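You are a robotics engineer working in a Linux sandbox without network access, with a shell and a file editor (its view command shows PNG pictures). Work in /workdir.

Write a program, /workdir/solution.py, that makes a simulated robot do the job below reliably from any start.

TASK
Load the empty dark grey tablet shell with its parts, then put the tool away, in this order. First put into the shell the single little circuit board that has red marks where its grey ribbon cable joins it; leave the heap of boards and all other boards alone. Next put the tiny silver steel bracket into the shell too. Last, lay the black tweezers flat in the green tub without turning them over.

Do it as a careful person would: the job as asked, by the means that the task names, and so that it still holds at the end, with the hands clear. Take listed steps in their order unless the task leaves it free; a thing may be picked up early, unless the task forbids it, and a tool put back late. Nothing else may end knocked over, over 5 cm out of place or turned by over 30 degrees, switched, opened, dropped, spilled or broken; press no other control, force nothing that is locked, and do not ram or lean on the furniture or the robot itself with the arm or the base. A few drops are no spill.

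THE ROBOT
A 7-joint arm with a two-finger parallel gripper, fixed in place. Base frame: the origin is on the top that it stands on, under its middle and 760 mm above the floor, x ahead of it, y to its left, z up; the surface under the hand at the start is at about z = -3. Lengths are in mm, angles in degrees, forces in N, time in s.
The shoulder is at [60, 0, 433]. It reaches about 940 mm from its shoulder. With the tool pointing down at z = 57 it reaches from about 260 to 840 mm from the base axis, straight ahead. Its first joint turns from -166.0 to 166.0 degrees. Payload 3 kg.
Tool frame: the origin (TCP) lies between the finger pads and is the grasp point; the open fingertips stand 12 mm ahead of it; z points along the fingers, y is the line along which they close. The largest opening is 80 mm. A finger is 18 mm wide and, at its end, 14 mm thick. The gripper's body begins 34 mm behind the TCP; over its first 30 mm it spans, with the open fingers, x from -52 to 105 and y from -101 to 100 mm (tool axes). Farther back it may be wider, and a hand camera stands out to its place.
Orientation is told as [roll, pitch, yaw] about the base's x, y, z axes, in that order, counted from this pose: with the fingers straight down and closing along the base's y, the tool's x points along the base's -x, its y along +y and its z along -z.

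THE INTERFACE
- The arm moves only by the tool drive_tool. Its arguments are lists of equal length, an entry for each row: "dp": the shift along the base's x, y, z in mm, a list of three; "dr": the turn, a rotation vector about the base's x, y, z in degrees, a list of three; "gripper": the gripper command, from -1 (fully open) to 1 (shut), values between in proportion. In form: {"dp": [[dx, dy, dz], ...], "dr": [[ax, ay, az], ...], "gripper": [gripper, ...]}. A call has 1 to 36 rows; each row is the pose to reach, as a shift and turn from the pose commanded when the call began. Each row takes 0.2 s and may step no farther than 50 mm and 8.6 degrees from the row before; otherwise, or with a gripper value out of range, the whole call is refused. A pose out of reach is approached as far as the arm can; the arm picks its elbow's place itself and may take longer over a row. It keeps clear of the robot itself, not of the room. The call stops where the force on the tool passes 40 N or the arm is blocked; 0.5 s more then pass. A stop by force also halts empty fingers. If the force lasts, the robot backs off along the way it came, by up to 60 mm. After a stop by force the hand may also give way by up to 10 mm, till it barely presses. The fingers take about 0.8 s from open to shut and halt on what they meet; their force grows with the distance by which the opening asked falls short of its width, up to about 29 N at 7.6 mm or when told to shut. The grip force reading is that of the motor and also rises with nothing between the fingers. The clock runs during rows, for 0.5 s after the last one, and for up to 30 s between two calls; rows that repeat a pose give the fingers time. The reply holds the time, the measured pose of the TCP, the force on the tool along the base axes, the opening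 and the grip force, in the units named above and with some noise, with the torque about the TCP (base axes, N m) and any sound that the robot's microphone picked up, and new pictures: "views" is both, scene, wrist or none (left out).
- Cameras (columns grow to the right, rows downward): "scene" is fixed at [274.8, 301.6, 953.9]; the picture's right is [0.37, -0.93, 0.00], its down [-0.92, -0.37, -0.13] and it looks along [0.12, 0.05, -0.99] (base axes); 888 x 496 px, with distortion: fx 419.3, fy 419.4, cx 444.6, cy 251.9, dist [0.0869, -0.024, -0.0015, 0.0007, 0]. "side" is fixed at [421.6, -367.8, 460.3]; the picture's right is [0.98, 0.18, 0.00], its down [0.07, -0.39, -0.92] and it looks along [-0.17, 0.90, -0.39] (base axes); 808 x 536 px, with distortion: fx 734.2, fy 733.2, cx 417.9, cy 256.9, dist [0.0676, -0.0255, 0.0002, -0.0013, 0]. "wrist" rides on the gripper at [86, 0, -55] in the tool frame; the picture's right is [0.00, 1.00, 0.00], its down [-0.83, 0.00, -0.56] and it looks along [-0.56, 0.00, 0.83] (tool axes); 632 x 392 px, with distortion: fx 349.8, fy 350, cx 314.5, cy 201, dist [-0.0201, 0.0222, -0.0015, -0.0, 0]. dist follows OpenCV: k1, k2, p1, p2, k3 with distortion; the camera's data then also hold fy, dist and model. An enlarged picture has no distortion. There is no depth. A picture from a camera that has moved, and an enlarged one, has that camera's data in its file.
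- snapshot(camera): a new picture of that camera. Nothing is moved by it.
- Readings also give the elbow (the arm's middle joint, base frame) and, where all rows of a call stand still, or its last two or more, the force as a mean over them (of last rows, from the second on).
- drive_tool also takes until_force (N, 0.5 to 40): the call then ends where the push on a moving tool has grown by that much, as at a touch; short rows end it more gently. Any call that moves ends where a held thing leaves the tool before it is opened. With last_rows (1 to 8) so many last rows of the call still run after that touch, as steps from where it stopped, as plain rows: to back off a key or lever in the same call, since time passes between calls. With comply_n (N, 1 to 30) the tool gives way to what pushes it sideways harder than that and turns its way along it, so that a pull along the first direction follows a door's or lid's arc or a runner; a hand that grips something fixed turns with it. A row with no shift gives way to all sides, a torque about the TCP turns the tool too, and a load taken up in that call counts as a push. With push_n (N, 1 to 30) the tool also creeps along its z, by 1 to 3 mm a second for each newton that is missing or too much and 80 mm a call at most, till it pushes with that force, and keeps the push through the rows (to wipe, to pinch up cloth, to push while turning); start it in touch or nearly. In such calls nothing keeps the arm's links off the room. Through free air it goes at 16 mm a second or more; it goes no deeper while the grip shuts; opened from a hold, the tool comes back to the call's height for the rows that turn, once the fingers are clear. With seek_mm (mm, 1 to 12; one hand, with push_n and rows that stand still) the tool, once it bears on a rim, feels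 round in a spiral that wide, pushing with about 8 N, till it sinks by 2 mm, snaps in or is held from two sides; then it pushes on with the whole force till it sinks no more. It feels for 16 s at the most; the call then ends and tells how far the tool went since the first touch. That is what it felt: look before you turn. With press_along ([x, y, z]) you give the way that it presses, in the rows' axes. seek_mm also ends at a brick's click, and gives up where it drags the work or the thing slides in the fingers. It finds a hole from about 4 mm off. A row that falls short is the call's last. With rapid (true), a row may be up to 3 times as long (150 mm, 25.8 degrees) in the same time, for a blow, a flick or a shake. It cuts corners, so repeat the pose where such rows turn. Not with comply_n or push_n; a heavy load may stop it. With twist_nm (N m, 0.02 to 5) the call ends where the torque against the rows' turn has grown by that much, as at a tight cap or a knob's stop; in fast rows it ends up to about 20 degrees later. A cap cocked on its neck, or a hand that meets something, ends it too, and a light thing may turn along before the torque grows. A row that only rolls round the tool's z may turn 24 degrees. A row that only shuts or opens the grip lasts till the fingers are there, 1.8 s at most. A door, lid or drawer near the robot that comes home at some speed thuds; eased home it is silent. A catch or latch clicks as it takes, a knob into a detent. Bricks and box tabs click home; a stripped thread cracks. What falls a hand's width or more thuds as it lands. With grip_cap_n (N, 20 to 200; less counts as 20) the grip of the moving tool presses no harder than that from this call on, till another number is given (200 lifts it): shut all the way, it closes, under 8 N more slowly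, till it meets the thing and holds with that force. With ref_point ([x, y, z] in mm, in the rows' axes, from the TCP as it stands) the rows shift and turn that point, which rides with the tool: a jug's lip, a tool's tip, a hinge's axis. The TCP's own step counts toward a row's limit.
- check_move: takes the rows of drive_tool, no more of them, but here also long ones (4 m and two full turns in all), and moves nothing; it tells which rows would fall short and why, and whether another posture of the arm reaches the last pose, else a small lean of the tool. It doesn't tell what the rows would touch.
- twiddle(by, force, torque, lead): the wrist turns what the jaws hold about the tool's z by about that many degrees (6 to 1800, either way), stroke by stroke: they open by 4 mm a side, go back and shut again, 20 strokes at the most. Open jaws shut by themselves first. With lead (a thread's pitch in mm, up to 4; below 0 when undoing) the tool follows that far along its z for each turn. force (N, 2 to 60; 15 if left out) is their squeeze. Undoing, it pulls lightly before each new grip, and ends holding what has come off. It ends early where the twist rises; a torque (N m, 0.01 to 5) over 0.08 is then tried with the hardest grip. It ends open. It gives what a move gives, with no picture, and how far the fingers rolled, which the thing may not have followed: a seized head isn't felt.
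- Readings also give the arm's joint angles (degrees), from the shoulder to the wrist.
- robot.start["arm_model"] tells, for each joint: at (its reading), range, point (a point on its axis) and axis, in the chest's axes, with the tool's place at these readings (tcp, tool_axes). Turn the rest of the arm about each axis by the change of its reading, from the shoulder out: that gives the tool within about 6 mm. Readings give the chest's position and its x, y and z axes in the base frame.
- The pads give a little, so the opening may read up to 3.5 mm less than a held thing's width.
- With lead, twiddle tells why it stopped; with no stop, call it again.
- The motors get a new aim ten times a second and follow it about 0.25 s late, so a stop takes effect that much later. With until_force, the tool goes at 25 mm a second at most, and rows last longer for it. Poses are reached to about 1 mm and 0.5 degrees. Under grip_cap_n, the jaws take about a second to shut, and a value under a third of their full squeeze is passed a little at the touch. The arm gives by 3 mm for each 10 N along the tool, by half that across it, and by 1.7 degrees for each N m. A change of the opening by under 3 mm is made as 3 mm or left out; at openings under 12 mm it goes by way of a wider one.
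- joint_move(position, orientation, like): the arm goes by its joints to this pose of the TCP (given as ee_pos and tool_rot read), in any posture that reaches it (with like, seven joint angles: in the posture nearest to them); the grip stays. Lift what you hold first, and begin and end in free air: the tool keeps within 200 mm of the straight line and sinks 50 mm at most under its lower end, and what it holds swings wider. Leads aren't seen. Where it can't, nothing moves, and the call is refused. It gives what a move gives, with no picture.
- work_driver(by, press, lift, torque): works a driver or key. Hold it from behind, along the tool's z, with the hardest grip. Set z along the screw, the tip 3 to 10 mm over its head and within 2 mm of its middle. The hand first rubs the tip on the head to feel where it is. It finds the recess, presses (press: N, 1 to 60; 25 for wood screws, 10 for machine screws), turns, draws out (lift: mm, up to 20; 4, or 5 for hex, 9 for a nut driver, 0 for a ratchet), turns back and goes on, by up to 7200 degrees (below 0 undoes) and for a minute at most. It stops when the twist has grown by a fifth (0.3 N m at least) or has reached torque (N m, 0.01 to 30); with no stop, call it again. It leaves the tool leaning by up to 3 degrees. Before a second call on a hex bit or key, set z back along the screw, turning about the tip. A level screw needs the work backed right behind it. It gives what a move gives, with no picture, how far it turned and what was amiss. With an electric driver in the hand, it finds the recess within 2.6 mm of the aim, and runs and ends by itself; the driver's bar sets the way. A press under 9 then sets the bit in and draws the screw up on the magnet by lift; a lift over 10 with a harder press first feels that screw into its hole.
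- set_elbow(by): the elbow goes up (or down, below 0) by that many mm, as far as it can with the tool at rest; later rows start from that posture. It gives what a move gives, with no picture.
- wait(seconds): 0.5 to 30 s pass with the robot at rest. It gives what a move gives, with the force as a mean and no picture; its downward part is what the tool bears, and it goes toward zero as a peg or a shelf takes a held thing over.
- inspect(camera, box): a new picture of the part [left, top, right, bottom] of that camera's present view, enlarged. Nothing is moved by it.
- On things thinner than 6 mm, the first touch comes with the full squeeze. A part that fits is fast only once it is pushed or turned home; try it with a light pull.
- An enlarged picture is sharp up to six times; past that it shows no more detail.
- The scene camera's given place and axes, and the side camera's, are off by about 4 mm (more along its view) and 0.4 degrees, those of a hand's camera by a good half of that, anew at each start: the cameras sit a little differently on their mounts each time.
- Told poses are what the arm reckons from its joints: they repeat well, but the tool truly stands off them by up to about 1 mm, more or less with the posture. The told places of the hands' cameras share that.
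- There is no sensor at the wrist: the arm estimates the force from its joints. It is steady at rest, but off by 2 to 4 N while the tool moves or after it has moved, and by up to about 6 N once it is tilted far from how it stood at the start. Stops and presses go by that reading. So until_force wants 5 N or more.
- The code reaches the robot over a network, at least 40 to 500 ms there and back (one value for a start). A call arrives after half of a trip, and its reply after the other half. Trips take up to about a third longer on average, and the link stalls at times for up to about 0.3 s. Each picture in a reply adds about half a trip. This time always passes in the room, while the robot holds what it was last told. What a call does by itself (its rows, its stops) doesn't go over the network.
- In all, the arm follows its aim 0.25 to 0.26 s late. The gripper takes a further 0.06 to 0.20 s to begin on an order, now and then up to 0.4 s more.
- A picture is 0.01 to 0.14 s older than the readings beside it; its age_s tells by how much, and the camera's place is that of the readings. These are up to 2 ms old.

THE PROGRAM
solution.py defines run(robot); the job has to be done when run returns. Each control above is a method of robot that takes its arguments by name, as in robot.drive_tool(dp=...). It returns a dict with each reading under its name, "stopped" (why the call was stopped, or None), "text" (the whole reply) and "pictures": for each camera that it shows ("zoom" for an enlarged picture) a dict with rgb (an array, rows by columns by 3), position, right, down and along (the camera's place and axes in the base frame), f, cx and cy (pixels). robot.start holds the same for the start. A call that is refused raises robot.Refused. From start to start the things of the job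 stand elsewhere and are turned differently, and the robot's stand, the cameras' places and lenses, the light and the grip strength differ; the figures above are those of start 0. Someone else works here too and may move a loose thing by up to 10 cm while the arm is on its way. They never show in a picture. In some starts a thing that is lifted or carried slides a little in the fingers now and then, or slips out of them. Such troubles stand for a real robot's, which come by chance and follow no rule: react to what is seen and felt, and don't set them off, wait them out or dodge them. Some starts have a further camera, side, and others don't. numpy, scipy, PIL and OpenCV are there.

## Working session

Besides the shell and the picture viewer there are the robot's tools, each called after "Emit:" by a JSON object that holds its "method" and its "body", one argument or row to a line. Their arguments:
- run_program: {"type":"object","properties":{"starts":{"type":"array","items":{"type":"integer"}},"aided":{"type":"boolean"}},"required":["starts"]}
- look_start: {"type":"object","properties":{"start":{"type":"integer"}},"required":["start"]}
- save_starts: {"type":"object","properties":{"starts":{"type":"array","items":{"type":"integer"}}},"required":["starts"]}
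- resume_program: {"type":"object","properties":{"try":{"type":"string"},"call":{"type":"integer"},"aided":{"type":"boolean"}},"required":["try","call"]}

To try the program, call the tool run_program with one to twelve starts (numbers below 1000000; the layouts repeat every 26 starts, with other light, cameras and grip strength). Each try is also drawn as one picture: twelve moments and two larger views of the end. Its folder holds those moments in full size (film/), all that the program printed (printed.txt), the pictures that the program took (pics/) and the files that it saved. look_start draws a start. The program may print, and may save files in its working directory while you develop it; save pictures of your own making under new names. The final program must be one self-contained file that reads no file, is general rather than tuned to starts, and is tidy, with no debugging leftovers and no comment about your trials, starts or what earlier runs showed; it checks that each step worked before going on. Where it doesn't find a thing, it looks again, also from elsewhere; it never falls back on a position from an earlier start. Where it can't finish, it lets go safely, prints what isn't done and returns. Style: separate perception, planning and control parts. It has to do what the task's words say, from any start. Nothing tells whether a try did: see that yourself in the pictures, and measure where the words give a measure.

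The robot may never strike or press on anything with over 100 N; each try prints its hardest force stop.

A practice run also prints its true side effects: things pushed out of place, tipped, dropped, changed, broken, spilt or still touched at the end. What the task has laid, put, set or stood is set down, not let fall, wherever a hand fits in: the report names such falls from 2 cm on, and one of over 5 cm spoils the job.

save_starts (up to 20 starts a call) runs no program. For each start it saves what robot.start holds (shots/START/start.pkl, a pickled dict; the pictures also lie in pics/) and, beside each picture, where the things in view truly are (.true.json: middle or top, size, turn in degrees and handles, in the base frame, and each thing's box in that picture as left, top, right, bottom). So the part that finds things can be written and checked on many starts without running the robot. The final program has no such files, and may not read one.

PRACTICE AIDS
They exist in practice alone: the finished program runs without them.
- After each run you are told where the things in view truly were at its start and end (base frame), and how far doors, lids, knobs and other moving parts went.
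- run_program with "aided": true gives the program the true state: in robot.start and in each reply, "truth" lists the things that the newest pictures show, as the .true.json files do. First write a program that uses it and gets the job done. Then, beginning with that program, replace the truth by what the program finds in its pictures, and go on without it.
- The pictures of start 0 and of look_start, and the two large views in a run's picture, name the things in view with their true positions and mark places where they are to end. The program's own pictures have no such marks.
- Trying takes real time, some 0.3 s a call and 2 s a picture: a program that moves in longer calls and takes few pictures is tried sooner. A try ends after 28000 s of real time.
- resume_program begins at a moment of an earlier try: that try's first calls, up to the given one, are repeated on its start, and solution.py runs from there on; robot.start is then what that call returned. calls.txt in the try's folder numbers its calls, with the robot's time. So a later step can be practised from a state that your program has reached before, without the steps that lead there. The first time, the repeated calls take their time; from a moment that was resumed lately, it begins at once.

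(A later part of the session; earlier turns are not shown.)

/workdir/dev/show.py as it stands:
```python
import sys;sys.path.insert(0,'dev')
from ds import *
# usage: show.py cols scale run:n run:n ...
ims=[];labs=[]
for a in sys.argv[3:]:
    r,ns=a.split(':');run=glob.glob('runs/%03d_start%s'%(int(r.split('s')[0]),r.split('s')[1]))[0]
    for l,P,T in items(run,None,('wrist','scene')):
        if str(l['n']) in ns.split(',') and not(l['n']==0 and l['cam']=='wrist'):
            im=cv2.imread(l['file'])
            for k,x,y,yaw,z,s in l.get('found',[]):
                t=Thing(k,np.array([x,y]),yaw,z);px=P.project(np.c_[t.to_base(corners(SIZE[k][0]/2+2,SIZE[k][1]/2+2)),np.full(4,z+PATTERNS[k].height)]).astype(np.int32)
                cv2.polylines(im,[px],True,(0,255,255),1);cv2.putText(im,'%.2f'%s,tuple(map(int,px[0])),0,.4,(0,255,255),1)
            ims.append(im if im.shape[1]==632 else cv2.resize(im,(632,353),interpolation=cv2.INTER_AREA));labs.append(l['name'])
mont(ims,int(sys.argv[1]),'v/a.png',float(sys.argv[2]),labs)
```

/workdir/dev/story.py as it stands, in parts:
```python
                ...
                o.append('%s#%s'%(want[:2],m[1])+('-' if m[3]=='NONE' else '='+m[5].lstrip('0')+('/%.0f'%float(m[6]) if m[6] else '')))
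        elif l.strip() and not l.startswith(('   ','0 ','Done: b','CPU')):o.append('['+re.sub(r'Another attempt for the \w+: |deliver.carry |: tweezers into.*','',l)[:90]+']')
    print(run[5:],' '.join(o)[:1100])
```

Emit:
{"method": "run_program", "body": {
  "starts": [76,72,29,28,37,47,48,71,75,77],
  "aided": true
}}

```text
start 76: the program ran to its end; ended at 283 s after 117 calls; force stops 0; side effects: none; picture: runs/023_start76/film.png
truly, at the start (base frame, mm): returned board middle [270.0, 720.0, 34.0], turned 0.0 degrees; tablet shell middle [276.0, 498.0, 5.0], turned 11.0 degrees; steel bracket middle [270.0, 665.0, 34.0], turned 180.0 degrees; tweezers middle [424.0, 760.0, 4.0], turned 135.0 degrees; green pass tub inside top [430.0, 500.0, 2.0], turned -180.0 degrees; foam sheet middle [217.0, 429.0, 0.0], its own corners [[314.0, 582.0, 1.0], [127.0, 561.0, 1.0], [121.0, 276.0, -2.0], [308.0, 297.0, -2.0]], 100% lying open; green pass tub middle [430.0, 500.0, 18.0], turned -180.0 degrees; wrist strap middle [91.0, 572.0, 11.0], its own corners [[114.0, 595.0, 1.0], [116.0, 593.0, 1.0], [116.0, 593.0, 22.0], [113.0, 595.0, 22.0]], 17% lying open; strap snap middle [119.0, 598.0, 11.0], turned 44.0 degrees; charging board middle [17.0, 481.0, 1.0], turned 142.0 degrees; charging board middle [-5.0, 477.0, 13.0], turned 128.0 degrees; sponge middle [270.0, 700.0, 16.0]; ribbon cable middle [316.0, 720.0, 31.0], turned to 4.4 degrees (shut 0.0, open 120.0); charging board middle [-4.0, 493.0, 5.0], turned 132.0 degrees; charging board middle [-14.0, 451.0, 3.0], turned 126.0 degrees; charging board middle [7.0, 522.0, 2.0], turned 125.0 degrees
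truly, at the end (base frame, mm): returned board middle [261.0, 537.0, 5.0], turned -59.0 degrees; tablet shell middle [276.0, 499.0, 5.0], turned 11.0 degrees; steel bracket middle [262.0, 465.0, 5.0], turned 121.0 degrees; tweezers middle [428.0, 499.0, 6.0], turned 90.0 degrees; green pass tub inside top [430.0, 500.0, 2.0], turned 180.0 degrees; ribbon cable middle [320.0, 441.0, 6.0], turned to -4.6 degrees (shut 0.0, open 120.0); ribbon cable middle [285.0, 498.0, 4.0], turned to 0.6 degrees (shut 0.0, open 120.0); foam sheet middle [217.0, 429.0, 0.0], its own corners [[314.0, 582.0, 1.0], [127.0, 561.0, 1.0], [121.0, 276.0, -2.0], [308.0, 297.0, -2.0]], 100% lying open; green pass tub middle [430.0, 500.0, 18.0], turned 180.0 degrees; tweezer leg middle [431.0, 497.0, 6.0], turned to -0.0 degrees (shut 0.0, open 3.0); strap snap middle [119.0, 598.0, 11.0], turned 44.0 degrees; wrist strap middle [91.0, 572.0, 11.0], its own corners [[114.0, 595.0, 1.0], [116.0, 593.0, 1.0], [116.0, 593.0, 22.0], [113.0, 595.0, 22.0]], 17% lying open; sponge middle [270.0, 700.0, 16.0]; charging board middle [17.0, 481.0, 1.0], turned 142.0 degrees; charging board middle [-5.0, 477.0, 13.0], turned 128.0 degrees; charging board middle [7.0, 522.0, 2.0], turned 125.0 degrees
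truly, parts that move: ribbon cable turns from 0 (shut) to 120 (open) degrees: 4.4 at the start, -4.6 to 4.4 on the way, -4.6 at the end; ribbon cable turns from 0 (shut) to 120 (open) degrees: 4.4 at the start, 4.2 to 4.4 on the way, 4.2 at the end; ribbon cable turns from 0 (shut) to 120 (open) degrees: 8.2 at the start, 8.2 to 9.1 on the way, 9.1 at the end; tweezer leg turns from 0 (shut) to 3 (open) degrees: -0 at the start, -0 to 2.8 on the way, -0 at the end; ribbon cable turns from 0 (shut) to 120 (open) degrees: -8.6 at the start, -8.6 to -8.6 on the way, -8.6 at the end; ribbon cable turns from 0 (shut) to 120 (open) degrees: 3.9 at the start, 3.9 to 3.9 on the way, 3.9 at the end; ribbon cable turns from 0 (shut) to 120 (open) degrees: 9.3 at the start, 9.3 to 9.3 on the way, 9.3 at the end; ribbon cable turns from 0 (shut) to 120 (open) degrees: 14.2 at the start, 14.2 to 14.2 on the way, 14.2 at the end

start 72: the program ran to its end; ended at 255 s after 105 calls; force stops 0; side effects: none; picture: runs/023_start72/film.png
truly, at the start (base frame, mm): returned board middle [700.0, 318.0, 34.0], turned -45.0 degrees; tablet shell middle [457.0, 145.0, 6.0], turned 137.0 degrees; steel bracket middle [661.0, 279.0, 34.0], turned 135.0 degrees; tweezers middle [877.0, 195.0, 4.0], turned -100.0 degrees; green pass tub inside top [658.0, 49.0, 2.0], turned 135.0 degrees; cover tray middle [267.0, 666.0, 185.0], turned -44.0 degrees; foam tray middle [262.0, 665.0, 144.0], turned 136.0 degrees; ribbon cable middle [310.0, 437.0, 14.0], turned to -2.4 degrees (shut 0.0, open 120.0); face-down charging board middle [273.0, 409.0, 15.0], turned 38.0 degrees; face-down charging board middle [284.0, 430.0, 9.0], turned 9.0 degrees; foam tray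 middle [260.0, 660.0, 103.0], turned 135.0 degrees; ribbon cable middle [314.0, 425.0, 12.0], turned to -3.5 degrees (shut 0.0, open 120.0); ribbon cable middle [301.0, 437.0, 7.0], turned to -1.1 degrees (shut 0.0, open 120.0); ribbon cable middle [329.0, 438.0, 13.0], turned to 4.0 degrees (shut 0.0, open 120.0); ribbon cable middle [328.0, 453.0, 10.0], turned to 4.2 degrees (shut 0.0, open 120.0); charging board middle [280.0, 394.0, 14.0], turned 42.0 degrees
truly, at the end (base frame, mm): returned board middle [484.0, 173.0, 5.0], turned -114.0 degrees; tablet shell middle [457.0, 145.0, 5.0], turned 136.0 degrees; steel bracket middle [424.0, 142.0, 5.0], turned 87.0 degrees; tweezers middle [657.0, 48.0, 6.0], turned -135.0 degrees; green pass tub inside top [658.0, 49.0, 2.0], turned 135.0 degrees; ribbon cable middle [465.0, 131.0, 4.0], turned to 0.6 degrees (shut 0.0, open 120.0); ribbon cable middle [438.0, 70.0, 5.0], turned to -2.9 degrees (shut 0.0, open 120.0); foam sheet middle [457.0, 149.0, 0.0], its own corners [[633.0, 189.0, 1.0], [486.0, 307.0, 1.0], [281.0, 110.0, -2.0], [428.0, -8.0, -2.0]], 100% lying open; charging board middle [352.0, 328.0, 1.0], turned 97.0 degrees; wrist strap middle [469.0, 339.0, 11.0], its own corners [[501.0, 341.0, 1.0], [501.0, 337.0, 1.0], [501.0, 337.0, 22.0], [501.0, 341.0, 22.0]], 17% lying open; charging board middle [333.0, 341.0, 13.0], turned 83.0 degrees; strap snap middle [506.0, 339.0, 11.0], turned -1.0 degrees; charging board middle [309.0, 328.0, 3.0], turned 81.0 degrees; charging board middle [346.0, 351.0, 5.0], turned 87.0 degrees; charging board middle [326.0, 361.0, 15.0], turned 75.0 degrees; charging board middle [290.0, 341.0, 10.0], turned 71.0 degrees
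truly, parts that move: ribbon cable turns from 0 (shut) to 120 (open) degrees: -2.4 at the start, -2.4 to -2.4 on the way, -2.4 at the end; ribbon cable turns from 0 (shut) to 120 (open) degrees: -3.5 at the start, -3.5 to -3.5 on the way, -3.5 at the end; ribbon cable turns from 0 (shut) to 120 (open) degrees: -1.1 at the start, -1.1 to -1.1 on the way, -1.1 at the end; ribbon cable turns from 0 (shut) to 120 (open) degrees: 4 at the start, 4 to 4 on the way, 4 at the end; ribbon cable turns from 0 (shut) to 120 (open) degrees: 4.2 at the start, 4.2 to 4.2 on the way, 4.2 at the end; ribbon cable turns from 0 (shut) to 120 (open) degrees: 4.4 at the start, 4.4 to 4.4 on the way, 4.4 at the end; ribbon cable turns from 0 (shut) to 120 (open) degrees: 8.2 at the start, 8.2 to 8.7 on the way, 8.7 at the end; tweezer leg turns from 0 (shut) to 3 (open) degrees: -0 at the start, -0 to 2.8 on the way, -0 at the end

start 29: the program ran to its end; ended at 317 s after 128 calls; force stops 0; side effects: none; picture: runs/023_start29/film.png
truly, at the start (base frame, mm): returned board middle [670.0, -619.0, 34.0], turned -90.0 degrees; tablet shell middle [440.0, -573.0, 5.0], turned 97.0 degrees; steel bracket middle [624.0, -597.0, 34.0], turned -148.0 degrees; tweezers middle [530.0, -705.0, 4.0], turned -10.0 degrees; green pass tub inside top [450.0, -780.0, 2.0], turned 90.0 degrees; cover tray middle [610.0, -67.0, 185.0], turned -89.0 degrees; ribbon cable middle [478.0, -260.0, 14.0], turned to -2.4 degrees (shut 0.0, open 120.0); foam tray middle [606.0, -64.0, 144.0], turned 91.0 degrees; ribbon cable middle [492.0, -273.0, 13.0], turned to 4.0 degrees (shut 0.0, open 120.0); ribbon cable middle [502.0, -262.0, 10.0], turned to 4.2 degrees (shut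 0.0, open 120.0); ribbon cable middle [538.0, -274.0, 14.0], turned to -4.6 degrees (shut 0.0, open 120.0); ribbon cable middle [543.0, -268.0, 13.0], turned to 0.8 degrees (shut 0.0, open 120.0); ribbon cable middle [473.0, -272.0, 12.0], turned to -3.5 degrees (shut 0.0, open 120.0); ribbon cable middle [534.0, -263.0, 11.0], turned to -4.2 degrees (shut 0.0, open 120.0); ribbon cable middle [516.0, -276.0, 10.0], turned to 4.3 degrees (shut 0.0, open 120.0); ribbon cable middle [497.0, -264.0, 8.0], turned to -3.8 degrees (shut 0.0, open 120.0)
truly, at the end (base frame, mm): returned board middle [464.0, -550.0, 5.0], turned -144.0 degrees; tablet shell middle [443.0, -576.0, 5.0], turned 101.0 degrees; steel bracket middle [458.0, -599.0, 5.0], turned -179.0 degrees; tweezers middle [390.0, -768.0, 6.0], turned -22.0 degrees; green pass tub inside top [410.0, -768.0, 2.0], turned 90.0 degrees; ribbon cable middle [427.0, -577.0, 4.0], turned to 0.3 degrees (shut 0.0, open 120.0); ribbon cable middle [374.0, -616.0, 5.0], turned to -2.6 degrees (shut 0.0, open 120.0); foam sheet middle [379.0, -567.0, 0.0], its own corners [[532.0, -664.0, 1.0], [511.0, -477.0, 1.0], [226.0, -471.0, -2.0], [247.0, -658.0, -2.0]], 100% lying open; strap snap middle [548.0, -468.0, 11.0], turned -46.0 degrees; wrist strap middle [522.0, -441.0, 11.0], its own corners [[546.0, -463.0, 1.0], [543.0, -466.0, 1.0], [543.0, -466.0, 22.0], [546.0, -463.0, 22.0]], 17% lying open; green pass tub middle [410.0, -768.0, 18.0], turned 90.0 degrees; sponge middle [643.0, -604.0, 16.0]; tweezer leg middle [387.0, -770.0, 6.0], turned to -0.0 degrees (shut 0.0, open 3.0); charging board middle [431.0, -367.0, 1.0], turned 52.0 degrees; charging board middle [472.0, -357.0, 2.0], turned 35.0 degrees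; charging board middle [427.0, -344.0, 13.0], turned 38.0 degrees
truly, parts that move: ribbon cable turns from 0 (shut) to 120 (open) degrees: -2.4 at the start, -2.4 to -2.4 on the way, -2.4 at the end; ribbon cable turns from 0 (shut) to 120 (open) degrees: 4 at the start, 4 to 4 on the way, 4 at the end; ribbon cable turns from 0 (shut) to 120 (open) degrees: 4.2 at the start, 4.2 to 4.2 on the way, 4.2 at the end; ribbon cable turns from 0 (shut) to 120 (open) degrees: -4.6 at the start, -4.6 to -4.6 on the way, -4.6 at the end; ribbon cable turns from 0 (shut) to 120 (open) degrees: 0.8 at the start, 0.8 to 0.8 on the way, 0.8 at the end; ribbon cable turns from 0 (shut) to 120 (open) degrees: -3.5 at the start, -3.5 to -3.5 on the way, -3.5 at the end; ribbon cable turns from 0 (shut) to 120 (open) degrees: -4.2 at the start, -4.2 to -4.2 on the way, -4.2 at the end; ribbon cable turns from 0 (shut) to 120 (open) degrees: 4.3 at the start, 4.3 to 4.3 on the way, 4.3 at the end

start 28: the program ran to its end; ended at 229 s after 92 calls; force stops 0; side effects: none; picture: runs/023_start28/film.png
truly, at the start (base frame, mm): returned board middle [270.0, 720.0, 34.0], turned 0.0 degrees; tablet shell middle [273.0, 493.0, 5.0], turned 162.0 degrees; steel bracket middle [278.0, 682.0, 34.0], turned 70.0 degrees; tweezers middle [575.0, 506.0, 4.0], turned -67.0 degrees; green pass tub inside top [430.0, 500.0, 2.0], turned 180.0 degrees; foam sheet middle [218.0, 429.0, 0.0], its own corners [[314.0, 581.0, 1.0], [127.0, 561.0, 1.0], [121.0, 276.0, -2.0], [308.0, 297.0, -2.0]], 100% lying open; wrist strap middle [92.0, 571.0, 11.0], its own corners [[114.0, 595.0, 1.0], [117.0, 593.0, 1.0], [116.0, 592.0, 22.0], [114.0, 595.0, 22.0]],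 17% lying open; charging board middle [17.0, 481.0, 1.0], turned 142.0 degrees; charging board middle [-5.0, 477.0, 13.0], turned 128.0 degrees; strap snap middle [119.0, 598.0, 11.0], turned 44.0 degrees; charging board middle [-3.0, 493.0, 5.0], turned 132.0 degrees; charging board middle [-20.0, 506.0, 19.0], turned 126.0 degrees; charging board middle [-14.0, 451.0, 3.0], turned 126.0 degrees; charging board middle [-25.0, 486.0, 15.0], turned 120.0 degrees; charging board middle [-16.0, 499.0, 11.0], turned 122.0 degrees; charging board middle [7.0, 522.0, 2.0], turned 125.0 degrees
truly, at the end (base frame, mm): returned board middle [260.0, 450.0, 5.0], turned 51.0 degrees; tablet shell middle [273.0, 494.0, 5.0], turned 162.0 degrees; steel bracket middle [260.0, 517.0, 5.0], turned 51.0 degrees; tweezers middle [431.0, 498.0, 6.0], turned -90.0 degrees; green pass tub inside top [430.0, 500.0, 2.0], turned 180.0 degrees; ribbon cable middle [288.0, 486.0, 4.0], turned to 0.6 degrees (shut 0.0, open 120.0); ribbon cable middle [329.0, 538.0, 4.0], turned to -0.6 degrees (shut 0.0, open 120.0); foam sheet middle [218.0, 429.0, 0.0], its own corners [[314.0, 581.0, 1.0], [127.0, 561.0, 1.0], [121.0, 276.0, -2.0], [308.0, 297.0, -2.0]], 100% lying open; green pass tub middle [430.0, 500.0, 18.0], turned 180.0 degrees; strap snap middle [119.0, 598.0, 11.0], turned 44.0 degrees; tweezer leg middle [428.0, 500.0, 6.0], turned to -0.0 degrees (shut 0.0, open 3.0); wrist strap middle [92.0, 571.0, 11.0], its own corners [[114.0, 595.0, 1.0], [117.0, 593.0, 1.0], [116.0, 592.0, 22.0], [114.0, 595.0, 22.0]], 17% lying open; sponge middle [270.0, 700.0, 16.0]; charging board middle [17.0, 481.0, 1.0], turned 142.0 degrees; earth cord middle [103.0, 692.0, 2.0]; charging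 board middle [7.0, 522.0, 2.0], turned 125.0 degrees
truly, parts that move: ribbon cable turns from 0 (shut) to 120 (open) degrees: 4.4 at the start, 4.4 to 4.5 on the way, 4.5 at the end; ribbon cable turns from 0 (shut) to 120 (open) degrees: 8.2 at the start, 8.2 to 9 on the way, 9 at the end; ribbon cable turns from 0 (shut) to 120 (open) degrees: -8.6 at the start, -8.6 to -8.6 on the way, -8.6 at the end; ribbon cable turns from 0 (shut) to 120 (open) degrees: 6.8 at the start, 6.6 to 6.8 on the way, 6.6 at the end; ribbon cable turns from 0 (shut) to 120 (open) degrees: 9.1 at the start, 9.1 to 9.1 on the way, 9.1 at the end; ribbon cable turns from 0 (shut) to 120 (open) degrees: 9.3 at the start, 9.3 to 9.3 on the way, 9.3 at the end; ribbon cable turns from 0 (shut) to 120 (open) degrees: 14.3 at the start, 14.3 to 14.3 on the way, 14.3 at the end; ribbon cable turns from 0 (shut) to 120 (open) degrees: 6.2 at the start, 6.2 to 6.2 on the way, 6.2 at the end

start 37: the program ran to its end; ended at 256 s after 105 calls; force stops 0; side effects: none; picture: runs/023_start37/film.png
truly, at the start (base frame, mm): returned board middle [-20.0, -730.0, 34.0], turned 90.0 degrees; tablet shell middle [215.0, -764.0, 5.0], turned 92.0 degrees; steel bracket middle [17.0, -731.0, 34.0], turned 49.0 degrees; tweezers middle [174.0, -370.0, 4.0], turned 85.0 degrees; green pass tub inside top [200.0, -570.0, 2.0], turned -90.0 degrees; screw shaker middle [-10.0, -365.0, 15.0], turned -70.0 degrees; ribbon cable middle [-20.0, -619.0, 21.0], turned to 8.2 degrees (shut 0.0, open 120.0)
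truly, at the end (base frame, mm): returned board middle [170.0, -751.0, 5.0], turned -19.0 degrees; tablet shell middle [215.0, -765.0, 5.0], turned 92.0 degrees; steel bracket middle [238.0, -736.0, 5.0], turned -8.0 degrees; tweezers middle [196.0, -567.0, 6.0], turned 0.0 degrees; green pass tub inside top [200.0, -570.0, 2.0], turned -90.0 degrees; ribbon cable middle [213.0, -766.0, 4.0], turned to 0.6 degrees (shut 0.0, open 120.0); ribbon cable middle [276.0, -788.0, 4.0], turned to -0.6 degrees (shut 0.0, open 120.0); foam sheet middle [271.0, -783.0, 0.0], its own corners [[118.0, -686.0, 1.0], [139.0, -873.0, 1.0], [424.0, -879.0, -2.0], [403.0, -692.0, -2.0]], 100% lying open; green pass tub middle [200.0, -570.0, 18.0], turned -90.0 degrees; tweezer leg middle [195.0, -570.0, 6.0], turned to -0.0 degrees (shut 0.0, open 3.0); strap snap middle [102.0, -881.0, 11.0], turned 134.0 degrees; wrist strap middle [128.0, -909.0, 11.0], its own corners [[104.0, -886.0, 1.0], [107.0, -884.0, 1.0], [107.0, -884.0, 22.0], [104.0, -887.0, 22.0]], 17% lying open; sponge middle [0.0, -731.0, 16.0]; charging board middle [219.0, -983.0, 1.0], turned -128.0 degrees; charging board middle [223.0, -1006.0, 13.0], turned -142.0 degrees; charging board middle [178.0, -993.0, 2.0], turned -145.0 degrees
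truly, parts that move: ribbon cable turns from 0 (shut) to 120 (open) degrees: 8.2 at the start, -0.6 to 8.2 on the way, -0.6 at the end; ribbon cable turns from 0 (shut) to 120 (open) degrees: 4.4 at the start, 4.4 to 4.5 on the way, 4.5 at the end; ribbon cable turns from 0 (shut) to 120 (open) degrees: 8.2 at the start, 8.2 to 8.8 on the way, 8.8 at the end; ribbon cable turns from 0 (shut) to 120 (open) degrees: -8.6 at the start, -8.6 to -8.6 on the way, -8.6 at the end; ribbon cable turns from 0 (shut) to 120 (open) degrees: 4.1 at the start, 4.1 to 4.1 on the way, 4.1 at the end; ribbon cable turns from 0 (shut) to 120 (open) degrees: 9.1 at the start, 9.1 to 9.1 on the way, 9.1 at the end; ribbon cable turns from 0 (shut) to 120 (open) degrees: 6.7 at the start, 6.7 to 6.7 on the way, 6.7 at the end; ribbon cable turns from 0 (shut) to 120 (open) degrees: 9.2 at the start, 9.2 to 9.2 on the way, 9.2 at the end

start 47: the program ran to its end; ended at 216 s after 91 calls; force stops 0; side effects: none; picture: runs/023_start47/film.png
truly, at the start (base frame, mm): returned board middle [417.0, 601.0, 34.0], turned -45.0 degrees; tablet shell middle [219.0, 467.0, 5.0], turned -49.0 degrees; steel bracket middle [372.0, 590.0, 34.0], turned -5.0 degrees; tweezers middle [536.0, 434.0, 4.0], turned 60.0 degrees; green pass tub inside top [375.0, 332.0, 2.0], turned 135.0 degrees; emergency stop middle [554.0, 109.0, 86.0], slid to 0.0 (shut 0.0, open 6.0); belt speed dial middle [563.0, 18.0, 65.0], turned to 0.0 degrees (shut 0.0, open 90.0); belt stop button middle [617.0, 55.0, 62.0], slid to -0.0 (shut 0.0, open 4.0); belt mains switch middle [607.0, -25.0, 65.0], turned to 90.0 degrees (shut 0.0, open 90.0); belt start button middle [652.0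, 20.0, 62.0], slid to -0.0 (shut 0.0, open 4.0); ribbon cable middle [388.0, -73.0, 3.0], turned to -0.6 degrees (shut 0.0, open 120.0); ribbon cable middle [435.0, -120.0, 3.0], turned to 0.6 degrees (shut 0.0, open 120.0); blue test tub middle [407.0, -124.0, 18.0], turned -135.0 degrees; green pass tub middle [375.0, 332.0, 18.0], turned 135.0 degrees; ribbon cable middle [356.0, -106.0, 3.0], turned to -0.6 degrees (shut 0.0, open 120.0); charging board middle [468.0, -152.0, 4.0], turned 135.0 degrees
truly, at the end (base frame, mm): returned board middle [185.0, 438.0, 5.0], turned 21.0 degrees; tablet shell middle [219.0, 468.0, 5.0], turned -49.0 degrees; steel bracket middle [220.0, 492.0, 5.0], turned 11.0 degrees; tweezers middle [373.0, 333.0, 6.0], turned 45.0 degrees; green pass tub inside top [375.0, 332.0, 2.0], turned 135.0 degrees; ribbon cable middle [228.0, 455.0, 4.0], turned to 0.6 degrees (shut 0.0, open 120.0); foam sheet middle [174.0, 432.0, 0.0], its own corners [[351.0, 472.0, 1.0], [203.0, 590.0, 1.0], [-2.0, 393.0, -2.0], [145.0, 275.0, -2.0]], 100% lying open; ribbon cable middle [290.0, 478.0, 5.0], turned to -2.5 degrees (shut 0.0, open 120.0); strap snap middle [224.0, 622.0, 11.0], turned -1.0 degrees; wrist strap middle [186.0, 622.0, 11.0], its own corners [[219.0, 624.0, 1.0], [218.0, 620.0, 1.0], [218.0, 620.0, 22.0], [218.0, 624.0, 22.0]], 17% lying open; charging board middle [69.0, 611.0, 1.0], turned 97.0 degrees; sponge middle [402.0, 586.0, 16.0]; charging board middle [51.0, 624.0, 13.0], turned 83.0 degrees; charging board middle [91.0, 647.0, 2.0], turned 80.0 degrees; charging board middle [63.0, 634.0, 5.0], turned 87.0 degrees; green pass tub middle [375.0, 332.0, 18.0], turned 135.0 degrees
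truly, parts that move: emergency stop slides from 0 (shut) to 6 (open) mm: 0 at the start, 0 to 0 on the way, 0 at the end; belt speed dial turns from 0 (shut) to 90 (open) degrees: 0 at the start, 0 to 0 on the way, 0 at the end; belt stop button slides from 0 (shut) to 4 (open) mm: -0 at the start, -0 to -0 on the way, -0 at the end; belt mains switch turns from 0 (shut) to 90 (open) degrees: 90 at the start, 90 to 90 on the way, 90 at the end; belt start button slides from 0 (shut) to 4 (open) mm: -0 at the start, -0 to -0 on the way, -0 at the end; ribbon cable turns from 0 (shut) to 120 (open) degrees: -0.6 at the start, -0.6 to -0.6 on the way, -0.6 at the end; ribbon cable turns from 0 (shut) to 120 (open) degrees: 0.6 at the start, 0.6 to 0.6 on the way, 0.6 at the end; ribbon cable turns from 0 (shut) to 120 (open) degrees: -0.6 at the start, -0.6 to -0.6 on the way, -0.6 at the end

start 48: the program ran to its end; ended at 58 s after 54 calls; force stops 0; side effects: none; picture: runs/023_start48/film.png
truly, at the start (base frame, mm): returned board middle [270.0, 720.0, 34.0], turned 0.0 degrees; tablet shell middle [272.0, 493.0, 5.0], turned 169.0 degrees; steel bracket middle [256.0, 679.0, 34.0], turned 72.0 degrees; tweezers middle [615.0, 543.0, 4.0], turned -145.0 degrees; green pass tub inside top [430.0, 500.0, 2.0], turned 180.0 degrees; face-down charging board middle [-77.0, 423.0, 2.0], turned 97.0 degrees; face-down charging board middle [-88.0, 441.0, 8.0], turned 90.0 degrees; charging board middle [-37.0, 423.0, 3.0], turned 112.0 degrees; charging board middle [-36.0, 447.0, 10.0], turned 116.0 degrees; face-down charging board middle [-53.0, 444.0, 5.0], turned 109.0 degrees; belt tray middle [-18.0, 233.0, 4.0], turned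 180.0 degrees; charging board middle [-77.0, 457.0, 7.0], turned 96.0 degrees; charging board middle [-105.0, 447.0, 3.0], turned 84.0 degrees; charging board middle [-80.0, 477.0, 14.0], turned 87.0 degrees; charging board middle [-56.0, 476.0, 14.0], turned 105.0 degrees; face-down charging board middle [-96.0, 482.0, 15.0], turned 83.0 degrees
truly, at the end (base frame, mm): returned board middle [270.0, 720.0, 34.0], turned 0.0 degrees; tablet shell middle [272.0, 493.0, 5.0], turned 169.0 degrees; steel bracket middle [256.0, 679.0, 34.0], turned 72.0 degrees; tweezers middle [615.0, 543.0, 4.0], turned -145.0 degrees; green pass tub inside top [430.0, 500.0, 2.0], turned 180.0 degrees; charging board middle [-37.0, 423.0, 3.0], turned 112.0 degrees; charging board middle [-36.0, 447.0, 10.0], turned 116.0 degrees; face-down charging board middle [-77.0, 423.0, 2.0], turned 97.0 degrees; face-down charging board middle [-53.0, 444.0, 5.0], turned 109.0 degrees; face-down charging board middle [-88.0, 441.0, 8.0], turned 90.0 degrees; charging board middle [-56.0, 476.0, 14.0], turned 105.0 degrees; charging board middle [-14.0, 451.0, 3.0], turned 126.0 degrees; charging board middle [-77.0, 457.0, 7.0], turned 96.0 degrees; charging board middle [-33.0, 466.0, 5.0], turned 122.0 degrees; charging board middle [-5.0, 477.0, 13.0], turned 128.0 degrees; charging board middle [-80.0, 477.0, 14.0], turned 87.0 degrees

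start 71: the program ran to its end; ended at 300 s after 121 calls; force stops 0; side effects: none; picture: runs/023_start71/film.png
truly, at the start (base frame, mm): returned board middle [720.0, 31.0, 34.0], turned -90.0 degrees; tablet shell middle [426.0, 79.0, 6.0], turned 92.0 degrees; steel bracket middle [678.0, 18.0, 34.0], turned -134.0 degrees; tweezers middle [790.0, 70.0, 4.0], turned 91.0 degrees; green pass tub inside top [500.0, -130.0, 2.0], turned 90.0 degrees; green pass tub middle [500.0, -130.0, 18.0], turned 90.0 degrees; emergency stop middle [469.0, -415.0, 86.0], slid to 0.0 (shut 0.0, open 6.0); foam sheet middle [429.0, 83.0, 0.0], its own corners [[582.0, -14.0, 1.0], [561.0, 174.0, 1.0], [276.0, 179.0, -2.0], [297.0, -8.0, -2.0]], 100% lying open; ribbon cable middle [720.0, -80.0, 21.0], turned to 8.2 degrees (shut 0.0, open 120.0); ribbon cable middle [720.0, -15.0, 31.0], turned to 4.4 degrees (shut 0.0, open 120.0); sponge middle [700.0, 30.0, 16.0]; screw shaker middle [710.0, -335.0, 15.0], turned 110.0 degrees; strap snap middle [597.0, 182.0, 11.0], turned -46.0 degrees
truly, at the end (base frame, mm): returned board middle [395.0, 98.0, 5.0], turned -29.0 degrees; tablet shell middle [426.0, 79.0, 5.0], turned 92.0 degrees; steel bracket middle [412.0, 44.0, 5.0], turned -178.0 degrees; tweezers middle [499.0, -127.0, 6.0], turned 0.0 degrees; green pass tub inside top [500.0, -130.0, 2.0], turned 90.0 degrees; ribbon cable middle [436.0, 76.0, 4.0], turned to 0.6 degrees (shut 0.0, open 120.0); foam sheet middle [429.0, 83.0, 0.0], its own corners [[582.0, -14.0, 1.0], [561.0, 174.0, 1.0], [276.0, 179.0, -2.0], [297.0, -8.0, -2.0]], 100% lying open; ribbon cable middle [494.0, 44.0, 4.0], turned to -0.6 degrees (shut 0.0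, open 120.0); green pass tub middle [500.0, -130.0, 18.0], turned 90.0 degrees; tweezer leg middle [497.0, -130.0, 6.0], turned to -0.0 degrees (shut 0.0, open 3.0); wrist strap middle [571.0, 209.0, 11.0], its own corners [[595.0, 187.0, 1.0], [593.0, 184.0, 1.0], [592.0, 184.0, 22.0], [595.0, 187.0, 22.0]], 17% lying open; strap snap middle [597.0, 182.0, 11.0], turned -46.0 degrees; charging board middle [481.0, 283.0, 1.0], turned 52.0 degrees; charging board middle [477.0, 306.0, 13.0], turned 38.0 degrees; charging board middle [493.0, 304.0, 5.0], turned 42.0 degrees; charging board middle [450.0, 314.0, 3.0], turned 36.0 degrees
truly, parts that move: emergency stop slides from 0 (shut) to 6 (open) mm: 0 at the start, 0 to 0 on the way, 0 at the end; ribbon cable turns from 0 (shut) to 120 (open) degrees: 8.2 at the start, 8.2 to 9 on the way, 9 at the end; ribbon cable turns from 0 (shut) to 120 (open) degrees: 4.4 at the start, 4.4 to 5.2 on the way, 5.2 at the end; tweezer leg turns from 0 (shut) to 3 (open) degrees: -0 at the start, -0 to 2.8 on the way, -0 at the end; ribbon cable turns from 0 (shut) to 120 (open) degrees: 9.1 at the start, 9.1 to 9.1 on the way, 9.1 at the end; ribbon cable turns from 0 (shut) to 120 (open) degrees: 5.2 at the start, 5.2 to 5.2 on the way, 5.2 at the end; ribbon cable turns from 0 (shut) to 120 (open) degrees: 9.3 at the start, 9.3 to 9.3 on the way, 9.3 at the end; ribbon cable turns from 0 (shut) to 120 (open) degrees: 14.4 at the start, 14.4 to 14.4 on the way, 14.4 at the end

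start 75: the program ran to its end; ended at 228 s after 91 calls; force stops 0; side effects: none; picture: runs/023_start75/film.png
truly, at the start (base frame, mm): returned board middle [-20.0, -730.0, 34.0], turned 90.0 degrees; tablet shell middle [209.0, -796.0, 5.0], turned 77.0 degrees; steel bracket middle [35.0, -730.0, 34.0], turned -90.0 degrees; tweezers middle [42.0, -676.0, 4.0], turned 179.0 degrees; green pass tub inside top [200.0, -570.0, 2.0], turned -90.0 degrees; screw shaker middle [-10.0, -365.0, 15.0], turned -70.0 degrees
truly, at the end (base frame, mm): returned board middle [179.0, -768.0, 5.0], turned -43.0 degrees; tablet shell middle [209.0, -797.0, 5.0], turned 77.0 degrees; steel bracket middle [243.0, -765.0, 5.0], turned -13.0 degrees; tweezers middle [198.0, -571.0, 6.0], turned -180.0 degrees; green pass tub inside top [200.0, -570.0, 2.0], turned -90.0 degrees; ribbon cable middle [213.0, -799.0, 4.0], turned to 0.6 degrees (shut 0.0, open 120.0); foam sheet middle [271.0, -783.0, 0.0], its own corners [[118.0, -686.0, 1.0], [139.0, -873.0, 1.0], [424.0, -879.0, -2.0], [403.0, -692.0, -2.0]], 100% lying open; ribbon cable middle [261.0, -844.0, 4.0], turned to -0.6 degrees (shut 0.0, open 120.0); green pass tub middle [200.0, -570.0, 18.0], turned -90.0 degrees; strap snap middle [102.0, -881.0, 11.0], turned 134.0 degrees; tweezer leg middle [200.0, -568.0, 6.0], turned to -0.0 degrees (shut 0.0, open 3.0); wrist strap middle [128.0, -909.0, 11.0], its own corners [[104.0, -886.0, 1.0], [107.0, -884.0, 1.0], [107.0, -884.0, 22.0], [104.0, -887.0, 22.0]], 17% lying open; sponge middle [0.0, -730.0, 16.0]; charging board middle [219.0, -983.0, 1.0], turned -128.0 degrees; charging board middle [223.0, -1006.0, 13.0], turned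 -142.0 degrees; charging board middle [178.0, -993.0, 2.0], turned -145.0 degrees
truly, parts that move: tweezer leg turns from 0 (shut) to 3 (open) degrees: -0 at the start, -0 to 2.8 on the way, -0 at the end; ribbon cable turns from 0 (shut) to 120 (open) degrees: 4.4 at the start, 4.4 to 4.4 on the way, 4.4 at the end; ribbon cable turns from 0 (shut) to 120 (open) degrees: 8.2 at the start, 8.2 to 8.9 on the way, 8.9 at the end; ribbon cable turns from 0 (shut) to 120 (open) degrees: -8.6 at the start, -8.6 to -8.6 on the way, -8.6 at the end; ribbon cable turns from 0 (shut) to 120 (open) degrees: 3.9 at the start, 3.3 to 3.9 on the way, 3.3 at the end; ribbon cable turns from 0 (shut) to 120 (open) degrees: 9 at the start, 9 to 9.2 on the way, 9.2 at the end; ribbon cable turns from 0 (shut) to 120 (open) degrees: 14.8 at the start, 14.8 to 14.8 on the way, 14.8 at the end; ribbon cable turns from 0 (shut) to 120 (open) degrees: 6.3 at the start, 6.3 to 6.3 on the way, 6.3 at the end

start 77: the program ran to its end; ended at 229 s after 88 calls; force stops 0; side effects: none; picture: runs/023_start77/film.png
truly, at the start (base frame, mm): returned board middle [-20.0, -780.0, 34.0], turned 90.0 degrees; tablet shell middle [203.0, -820.0, 5.0], turned -103.0 degrees; steel bracket middle [35.0, -780.0, 34.0], turned -90.0 degrees; tweezers middle [79.0, -708.0, 4.0], turned -97.0 degrees; green pass tub inside top [200.0, -620.0, 2.0], turned -90.0 degrees; screw shaker middle [-10.0, -415.0, 15.0], turned -70.0 degrees; ribbon cable middle [-20.0, -669.0, 21.0], turned to 8.2 degrees (shut 0.0, open 120.0); ribbon cable middle [-20.0, -734.0, 31.0], turned to 4.4 degrees (shut 0.0, open 120.0)
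truly, at the end (base frame, mm): returned board middle [180.0, -790.0, 5.0], turned -45.0 degrees; tablet shell middle [208.0, -823.0, 6.0], turned -102.0 degrees; steel bracket middle [243.0, -792.0, 5.0], turned -12.0 degrees; tweezers middle [200.0, -617.0, 6.0], turned 0.0 degrees; green pass tub inside top [200.0, -620.0, 2.0], turned -90.0 degrees; ribbon cable middle [213.0, -822.0, 4.0], turned to 0.6 degrees (shut 0.0, open 120.0); foam sheet middle [273.0, -828.0, 1.0], its own corners [[122.0, -739.0, 1.0], [142.0, -920.0, 1.0], [427.0, -921.0, 4.0], [402.0, -735.0, 8.0]], 100% lying open; ribbon cable middle [260.0, -868.0, 5.0], turned to -2.5 degrees (shut 0.0, open 120.0); green pass tub middle [200.0, -620.0, 18.0], turned -90.0 degrees; tweezer leg middle [199.0, -620.0, 6.0], turned to -0.0 degrees (shut 0.0, open 3.0); strap snap middle [102.0, -931.0, 11.0], turned 134.0 degrees; wrist strap middle [128.0, -959.0, 11.0], its own corners [[104.0, -936.0, 1.0], [107.0, -934.0, 1.0], [107.0, -934.0, 22.0], [104.0, -937.0, 22.0]], 17% lying open; sponge middle [0.0, -780.0, 16.0]; charging board middle [219.0, -1033.0, 1.0], turned -128.0 degrees; charging board middle [223.0, -1056.0, 13.0], turned -142.0 degrees; charging board middle [178.0, -1043.0, 2.0], turned -145.0 degrees
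truly, parts that move: ribbon cable turns from 0 (shut) to 120 (open) degrees: 8.2 at the start, 8.2 to 9 on the way, 9 at the end; ribbon cable turns from 0 (shut) to 120 (open) degrees: 4.4 at the start, 4.4 to 4.4 on the way, 4.4 at the end; tweezer leg turns from 0 (shut) to 3 (open) degrees: -0 at the start, -0 to 2.8 on the way, -0 at the end; ribbon cable turns from 0 (shut) to 120 (open) degrees: -8.6 at the start, -8.6 to -8.6 on the way, -8.6 at the end; ribbon cable turns from 0 (shut) to 120 (open) degrees: 3.9 at the start, 3.9 to 3.9 on the way, 3.9 at the end; ribbon cable turns from 0 (shut) to 120 (open) degrees: 3.9 at the start, 3.9 to 3.9 on the way, 3.9 at the end; ribbon cable turns from 0 (shut) to 120 (open) degrees: 14.4 at the start, 14.4 to 14.4 on the way, 14.4 at the end; ribbon cable turns from 0 (shut) to 120 (open) degrees: 6.2 at the start, 6.2 to 6.2 on the way, 6.2 at the end
```

```bash
cd /workdir && python3 dev/story.py 23
```

```text
023_start28 bo#6=1.21/0 bo#8=1.26/0 w23.8@29 {z3 t1} bo#28=1.21/1 br#34=1.06/1 br#36=.97/1 w25.2@30 {z4 t3} br#55=1.04/1 tw#60=.86/4 tw#62=.62/3 w1.4@0 {z2 t1} tw#80=1.03/3 bo#84=1.21/0 br#90=1.05/1 [Done]
023_start29 bo#6=1.18/1 {z32 t0} bo#19=1.23/2 bo#21=1.15/3 w23.8@32 <shell by 10> {z4 t3} bo#40=1.25/0 {z32 t1} br#44=.96/2 br#46=.79/1 w24.9@30 {z3 t0} br#65=1.01/2 tw#70=.89/3 tw#72=.72/6 haulw0.8@6 {z1 t3} tw#85=.80/7 haulw1.4@23 <tub by 41> tw#98=.77/1 tw#100=.62/5 w1.1@6 {z2 t1} tw#118=1.08/1 bo#122=1.25/1 br#126=1.03/2 [Done]
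023_start37 bo#6=1.23/1 bo#8=1.22/0 w24.0@30 [it slipped] {z31 t5} bo#24=1.24/1 bo#26=1.26/1 w43.2@28 {z3 t0} bo#45=1.26/2 {z32 t0} br#49=.76/1 br#51=.83/2 w25.2@30 {z4 t2} br#70=.83/1 tw#75=.92/0 tw#77=.66/6 w1.5@0 {z2 t1} tw#95=1.04/2 bo#99=1.27/1 br#103=.82/1 [Done]
023_start47 bo#8=1.22/1 bo#10=1.24/1 w42.8@30 {z3 t0} bo#31=1.24/1 br#35=1.03/0 br#37=.95/1 w25.0@29 {z3 t0} br#56=1.03/1 tw#61=.93/2 tw#63=.71/2 w1.1@0 {z2 t1} tw#81=1.03/4 bo#85=1.24/1 br#89=1.02/1 [Done]
023_start48 sh#8- sh#12- sh#16- sh#20- sh#24- sh#28- sh#32- sh#36- sh#40- sh#44- sh#48- sh#52- [Stopping: no sight of the shell.] [NOT DONE: board into the shell.] [NOT DONE: bracket into the shell.] [NOT DONE]
023_start71 bo#8=1.19/3 bo#10=1.09/2 w23.7@30 {z3 t2} bo#31=1.13/2 br#35=1.05/2 br#37=.75/2 w25.0@30 {z4 t0} br#58=.74/3 tw#63- tw#65- tw#67- tw#71- tw#73- tw#75- tw#79- tw#81- tw#85- tw#87- tw#89=.67/4 tw#91=.76/2 tw#93- w1.0@-0 {z2 t1} tw#111=1.05/3 bo#115=1.14/2 br#119=.71/3 [Done]
023_start72 bo#6=1.26/1 bo#8=1.18/1 w43.0@30 {z3 t0} bo#30=1.25/2 {z32 t1} br#34=.75/1 br#36=.78/0 w25.1@30 {z4 t2} br#55=.79/1 tw#60=.93/3 tw#62=.80/9 haulw0.7@7 {z2 t3} tw#75=.93/3 tw#77- w1.4@1 {z2 t1} tw#95=1.04/1 bo#99=1.25/2 br#103=.85/1 [Done]
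023_start75 bo#6=1.22/2 bo#9=1.22/2 w42.8@30 {z3 t0} bo#29=1.21/3 br#33=.72/3 br#35=1.01/2 w25.0@30 {z4 t9} br#54=.86/3 tw#59=.93/4 tw#61=.88/5 tw#63- w1.4@-0 {z2 t1} tw#81=1.05/4 bo#85=1.22/3 br#89=.87/2 [Done]
023_start76 bo#6=1.24/1 bo#8=1.18/1 w42.8@30 {z3 t0} bo#27=1.21/1 br#31=.73/1 br#33=.76/2 w25.2@29 {z4 t1} br#52=.81/1 tw#57- tw#59- tw#61- tw#63- tw#65- tw#67=.85/14 tw#69=.95/1 tw#71=.77/2 haulw0.0@3 {z0 t1} tw#85=.94/3 tw#87=.78/2 w1.2@3 {z2 t1} tw#107=1.05/2 bo#111=1.22/1 br#115=.81/1 [Done]
023_start77 bo#6=1.26/1 bo#8=1.14/1 w42.8@30 <shell by 15> {z3 t0} bo#28=1.22/2 br#32=.74/2 br#34=1.05/1 w25.2@32 {z3 t10} br#53=.84/2 tw#58=.92/5 tw#60- w1.0@-0 {z2 t1} tw#78=1.05/2 bo#82=1.19/2 br#86=.82/3 [Done]
```

```bash
cd /workdir && head -24 runs/023_start48/printed.txt | cut -c1-230; echo; grep -n -E "TRUTH (shell|bracket)|PLAN plan_rel|set_down.*(board|bracket)|carry (board|bracket)" runs/023_start77/printed.txt | cut -c1-170 | sed 's/stopped in row.*/STOP/; s/deliver.//' | cut -d: -f2-; python3 dev/show.py 3 0.66 23s71:63,65,67,89,91,93 23s76:53,57 23s77:28
```

```text
0 start 0.0 [-74.5, 327.5, 294.9] [0, 0, 0] Fz 0.0 w 80.0 0.1 q 72 158 71  
   SEEN 1 tub [429.6 496.2] yaw 90 z 0.0 s 0.87 err 3.9 
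   SEEN 1 shell [270.  489.7] yaw 79 z 0.0 s 0.64 err 4.4 
   SEEN 1 belt console [771.1 429.8] yaw 179 z 0.0 s 0.80 [0.5, 0.49]
   SEEN 1 sponge [269.4 696.9] yaw 90 z 0.0 s 0.47 err 3.2 
   SEEN 1 tweezers NONE 
2 limber_up None 12.2 [-74.5, 327.6, 294.8] [0, 0, 116] Fz -1.3 w 80.0 0.2 q 72 158 -46  
3 limber_up.right_elbow None 13.3 [-74.4, 327.6, 294.7] [0, 0, 116] Fz -1.3 w 80.0 0.0 q 72 158 -45  
5 locate.view.travel shell 15.9 [-38.9, 361.9, 282.2] [0, 0, 102] Fz -1.8 w 80.0 0.1 q 80 153 -49  ["out of reach, approached as far as the arm can: row 4 (row 4: the arm would meet the robot's body; short by 25.0 mm and 7.0 degre
6 locate.view.right_elbow shell 17.1 [-39.1, 361.7, 282.3] [0, 0, 102] Fz -1.8 w 80.0 0.1 q 80 153 -49  
   SEEN 8 shell NONE 
9 locate.view.travel shell 19.5 [-39.1, 361.7, 282.3] [0, 0, 102] Fz -1.9 w 80.0 0.1 q 80 153 -49  ["out of reach, approached as far as the arm can: row 1 (row 1: the arm would meet the robot's body; short by 10.0 mm and 1.0 degre
10 locate.view.right_elbow shell 20.6 [-39.1, 361.7, 282.3] [0, 0, 102] Fz -1.9 w 80.0 0.0 q 80 153 -49  
   SEEN 12 shell NONE 
13 locate.view.travel shell 23.0 [-39.1, 361.7, 282.3] [0, 0, 102] Fz -1.8 w 80.0 0.0 q 80 153 -49  ["out of reach, approached as far as the arm can: row 1 (row 1: the arm would meet the robot's body; short by 5.0 mm and 2.0 degre
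14 locate.view.right_elbow shell 24.1 [-39.1, 361.7, 282.3] [0, 0, 102] Fz -1.8 w 80.0 0.0 q 80 153 -49  
   SEEN 16 shell NONE 
17 locate.leads.view.travel shell 26.6 [-39.1, 361.7, 282.3] [0, 0, 102] Fz -1.8 w 80.0 0.0 q 80 153 -49  ["out of reach, approached as far as the arm can: row 1 (row 1: the arm would meet the robot's body; short by 9.0 mm and 2.0
18 locate.leads.view.right_elbow shell 27.7 [-39.1, 361.7, 282.3] [0, 0, 102] Fz -1.8 w 80.0 0.0 q 80 153 -49  
   SEEN 20 shell NONE 
21 locate.leads.view.travel shell 30.2 [-39.1, 361.7, 282.3] [0, 0, 102] Fz -1.9 w 80.0 0.1 q 80 153 -49  ["out of reach, approached as far as the arm can: row 1 (row 1: the arm would meet the robot's body; short by 10.0 mm and 2.
22 locate.leads.view.right_elbow shell 31.3 [-39.1, 361.7, 282.3] [0, 0, 102] Fz -1.8 w 80.0 0.0 q 80 153 -49  
   SEEN 24 shell NONE 
25 locate.leads.view.travel shell 33.6 [-39.1, 361.7, 282.3] [0, 0, 102] Fz -1.9 w 80.0 0.1 q 80 153 -49  ["out of reach, approached as far as the arm can: row 1 (row 1: the arm would meet the robot's body; short by 13.0 mm and 2.

   PLAN plan_release (5, 0) 0 6 [ 179.6 -790.    22.3] -43 -12.0 -8.0 cost 10.3 board [ 177.6 -790.5] yaw -43 z 3.0 s 0.00
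15 carry board 53.1 [-21.2, -776.1, 49.2] [0, 4, 90] Fz 0.1 w 42.8 42.5 q 25 51 -175  
16 carry board 61.0 [-21.3, -776.8, 57.0] [-2, -13, -27] Fz -0.9 w 42.8 42.0 q 16 55 -73  
17 carry board 65.9 [180.3, -789.9, 51.4] [-8, -12, -42] Fz -0.1 w 42.8 42.1 q 6 58 -35  
19 set_down.lower.feel board 68.2 [179.8, -790.0, 27.1] [-8, -12, -43] Fz 0.4 w 42.8 41.2 q 6 54 -36  
   TRUTH shell [ 207. -827.] yaw -10 z 0 s 2.00 by 15
20 set_down.lower.feel board 73.1 [179.7, -791.1, 19.3] [-8, -12, -43] Fz 6.9 w 42.8 41.9 q 6 50 -36 STOP
   TRUTH shell [ 205. -826.] yaw -11 z 0 s 0.00 by 4
21 set_down.lower board 74.0 [179.2, -789.6, 21.2] [-8, -12, -43] Fz -0.6 w 42.8 41.3 q 6 52 -36  
   TRUTH shell [ 208. -823.] yaw -12 z 0 s 0.00 by 7
22 set_down.unhand.work_fingers board 75.8 [179.1, -790.1, 22.1] [-8, -12, -43] Fz 0.2 w 53.7 0.0 q 6 52 -36  
23 set_down.unhand board 77.7 [179.2, -790.4, 36.7] [-8, -12, -43] Fz -2.1 w 53.7 0.1 q 6 55 -36  
24 set_down.unhand board 78.8 [179.5, -789.7, 72.4] [-8, -12, -43] Fz -3.5 w 53.7 0.0 q 6 61 -36  
   PLAN plan_release (0, 0) 270 5.0 [ 243.  -791.1   17.6] 78 24.0 0.0 cost 5.3 bracket [ 243.  -791.4] yaw 168 z 3.0 s 0.00
   TRUTH bracket [  34. -780.] yaw -89 z 39.0 s 4.00 by 1
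41 carry bracket 124.1 [32.5, -778.4, 52.2] [-4, 16, 0] Fz -1.1 w 25.2 39.7 q 1 52 -76  
   TRUTH bracket [ 243. -791.] yaw -12 z 38.0 s 10.00 by 218
42 carry bracket 128.6 [242.6, -790.8, 52.1] [0, 24, 78] Fz -0.3 w 25.2 39.6 q 10 57 -129  
   TRUTH bracket [ 243. -792.] yaw -12 z 9.0 s 10.00 by 1
44 set_down.lower.feel bracket 131.1 [243.2, -791.3, 23.1] [0, 24, 78] Fz -0.5 w 25.2 39.8 q 9 50 -130  
   TRUTH bracket [ 243. -792.] yaw -12 z 3.0 s 10.00 by 0
45 set_down.lower.feel bracket 134.7 [243.2, -792.0, 17.2] [0, 24, 78] Fz 0.3 w 25.2 40.6 q 9 48 -130 STOP
46 set_down.lower bracket 135.5 [242.5, -791.6, 18.2] [0, 24, 78] Fz -1.1 w 25.2 40.1 q 9 49 -130  
47 set_down.unhand.work_fingers bracket 137.4 [242.7, -791.6, 18.2] [0, 24, 78] Fz -1.1 w 36.0 0.1 q 9 49 -130  
48 set_down.unhand bracket 139.2 [242.7, -791.3, 32.7] [0, 24, 78] Fz -3.1 w 36.0 0.0 q 9 53 -129  
49 set_down.unhand bracket 140.3 [242.7, -791.0, 67.2] [0, 24, 78] Fz -1.2 w 36.0 0.0 q 10 59 -129  
   PLAN plan_release (-5, 0) 180 8.0 [ 202.3 -617.9   14. ] 0 0.0 0.0 cost 2.6 tweezers [ 197.3 -617.9] yaw -180 z 2.0 s 0.00
```

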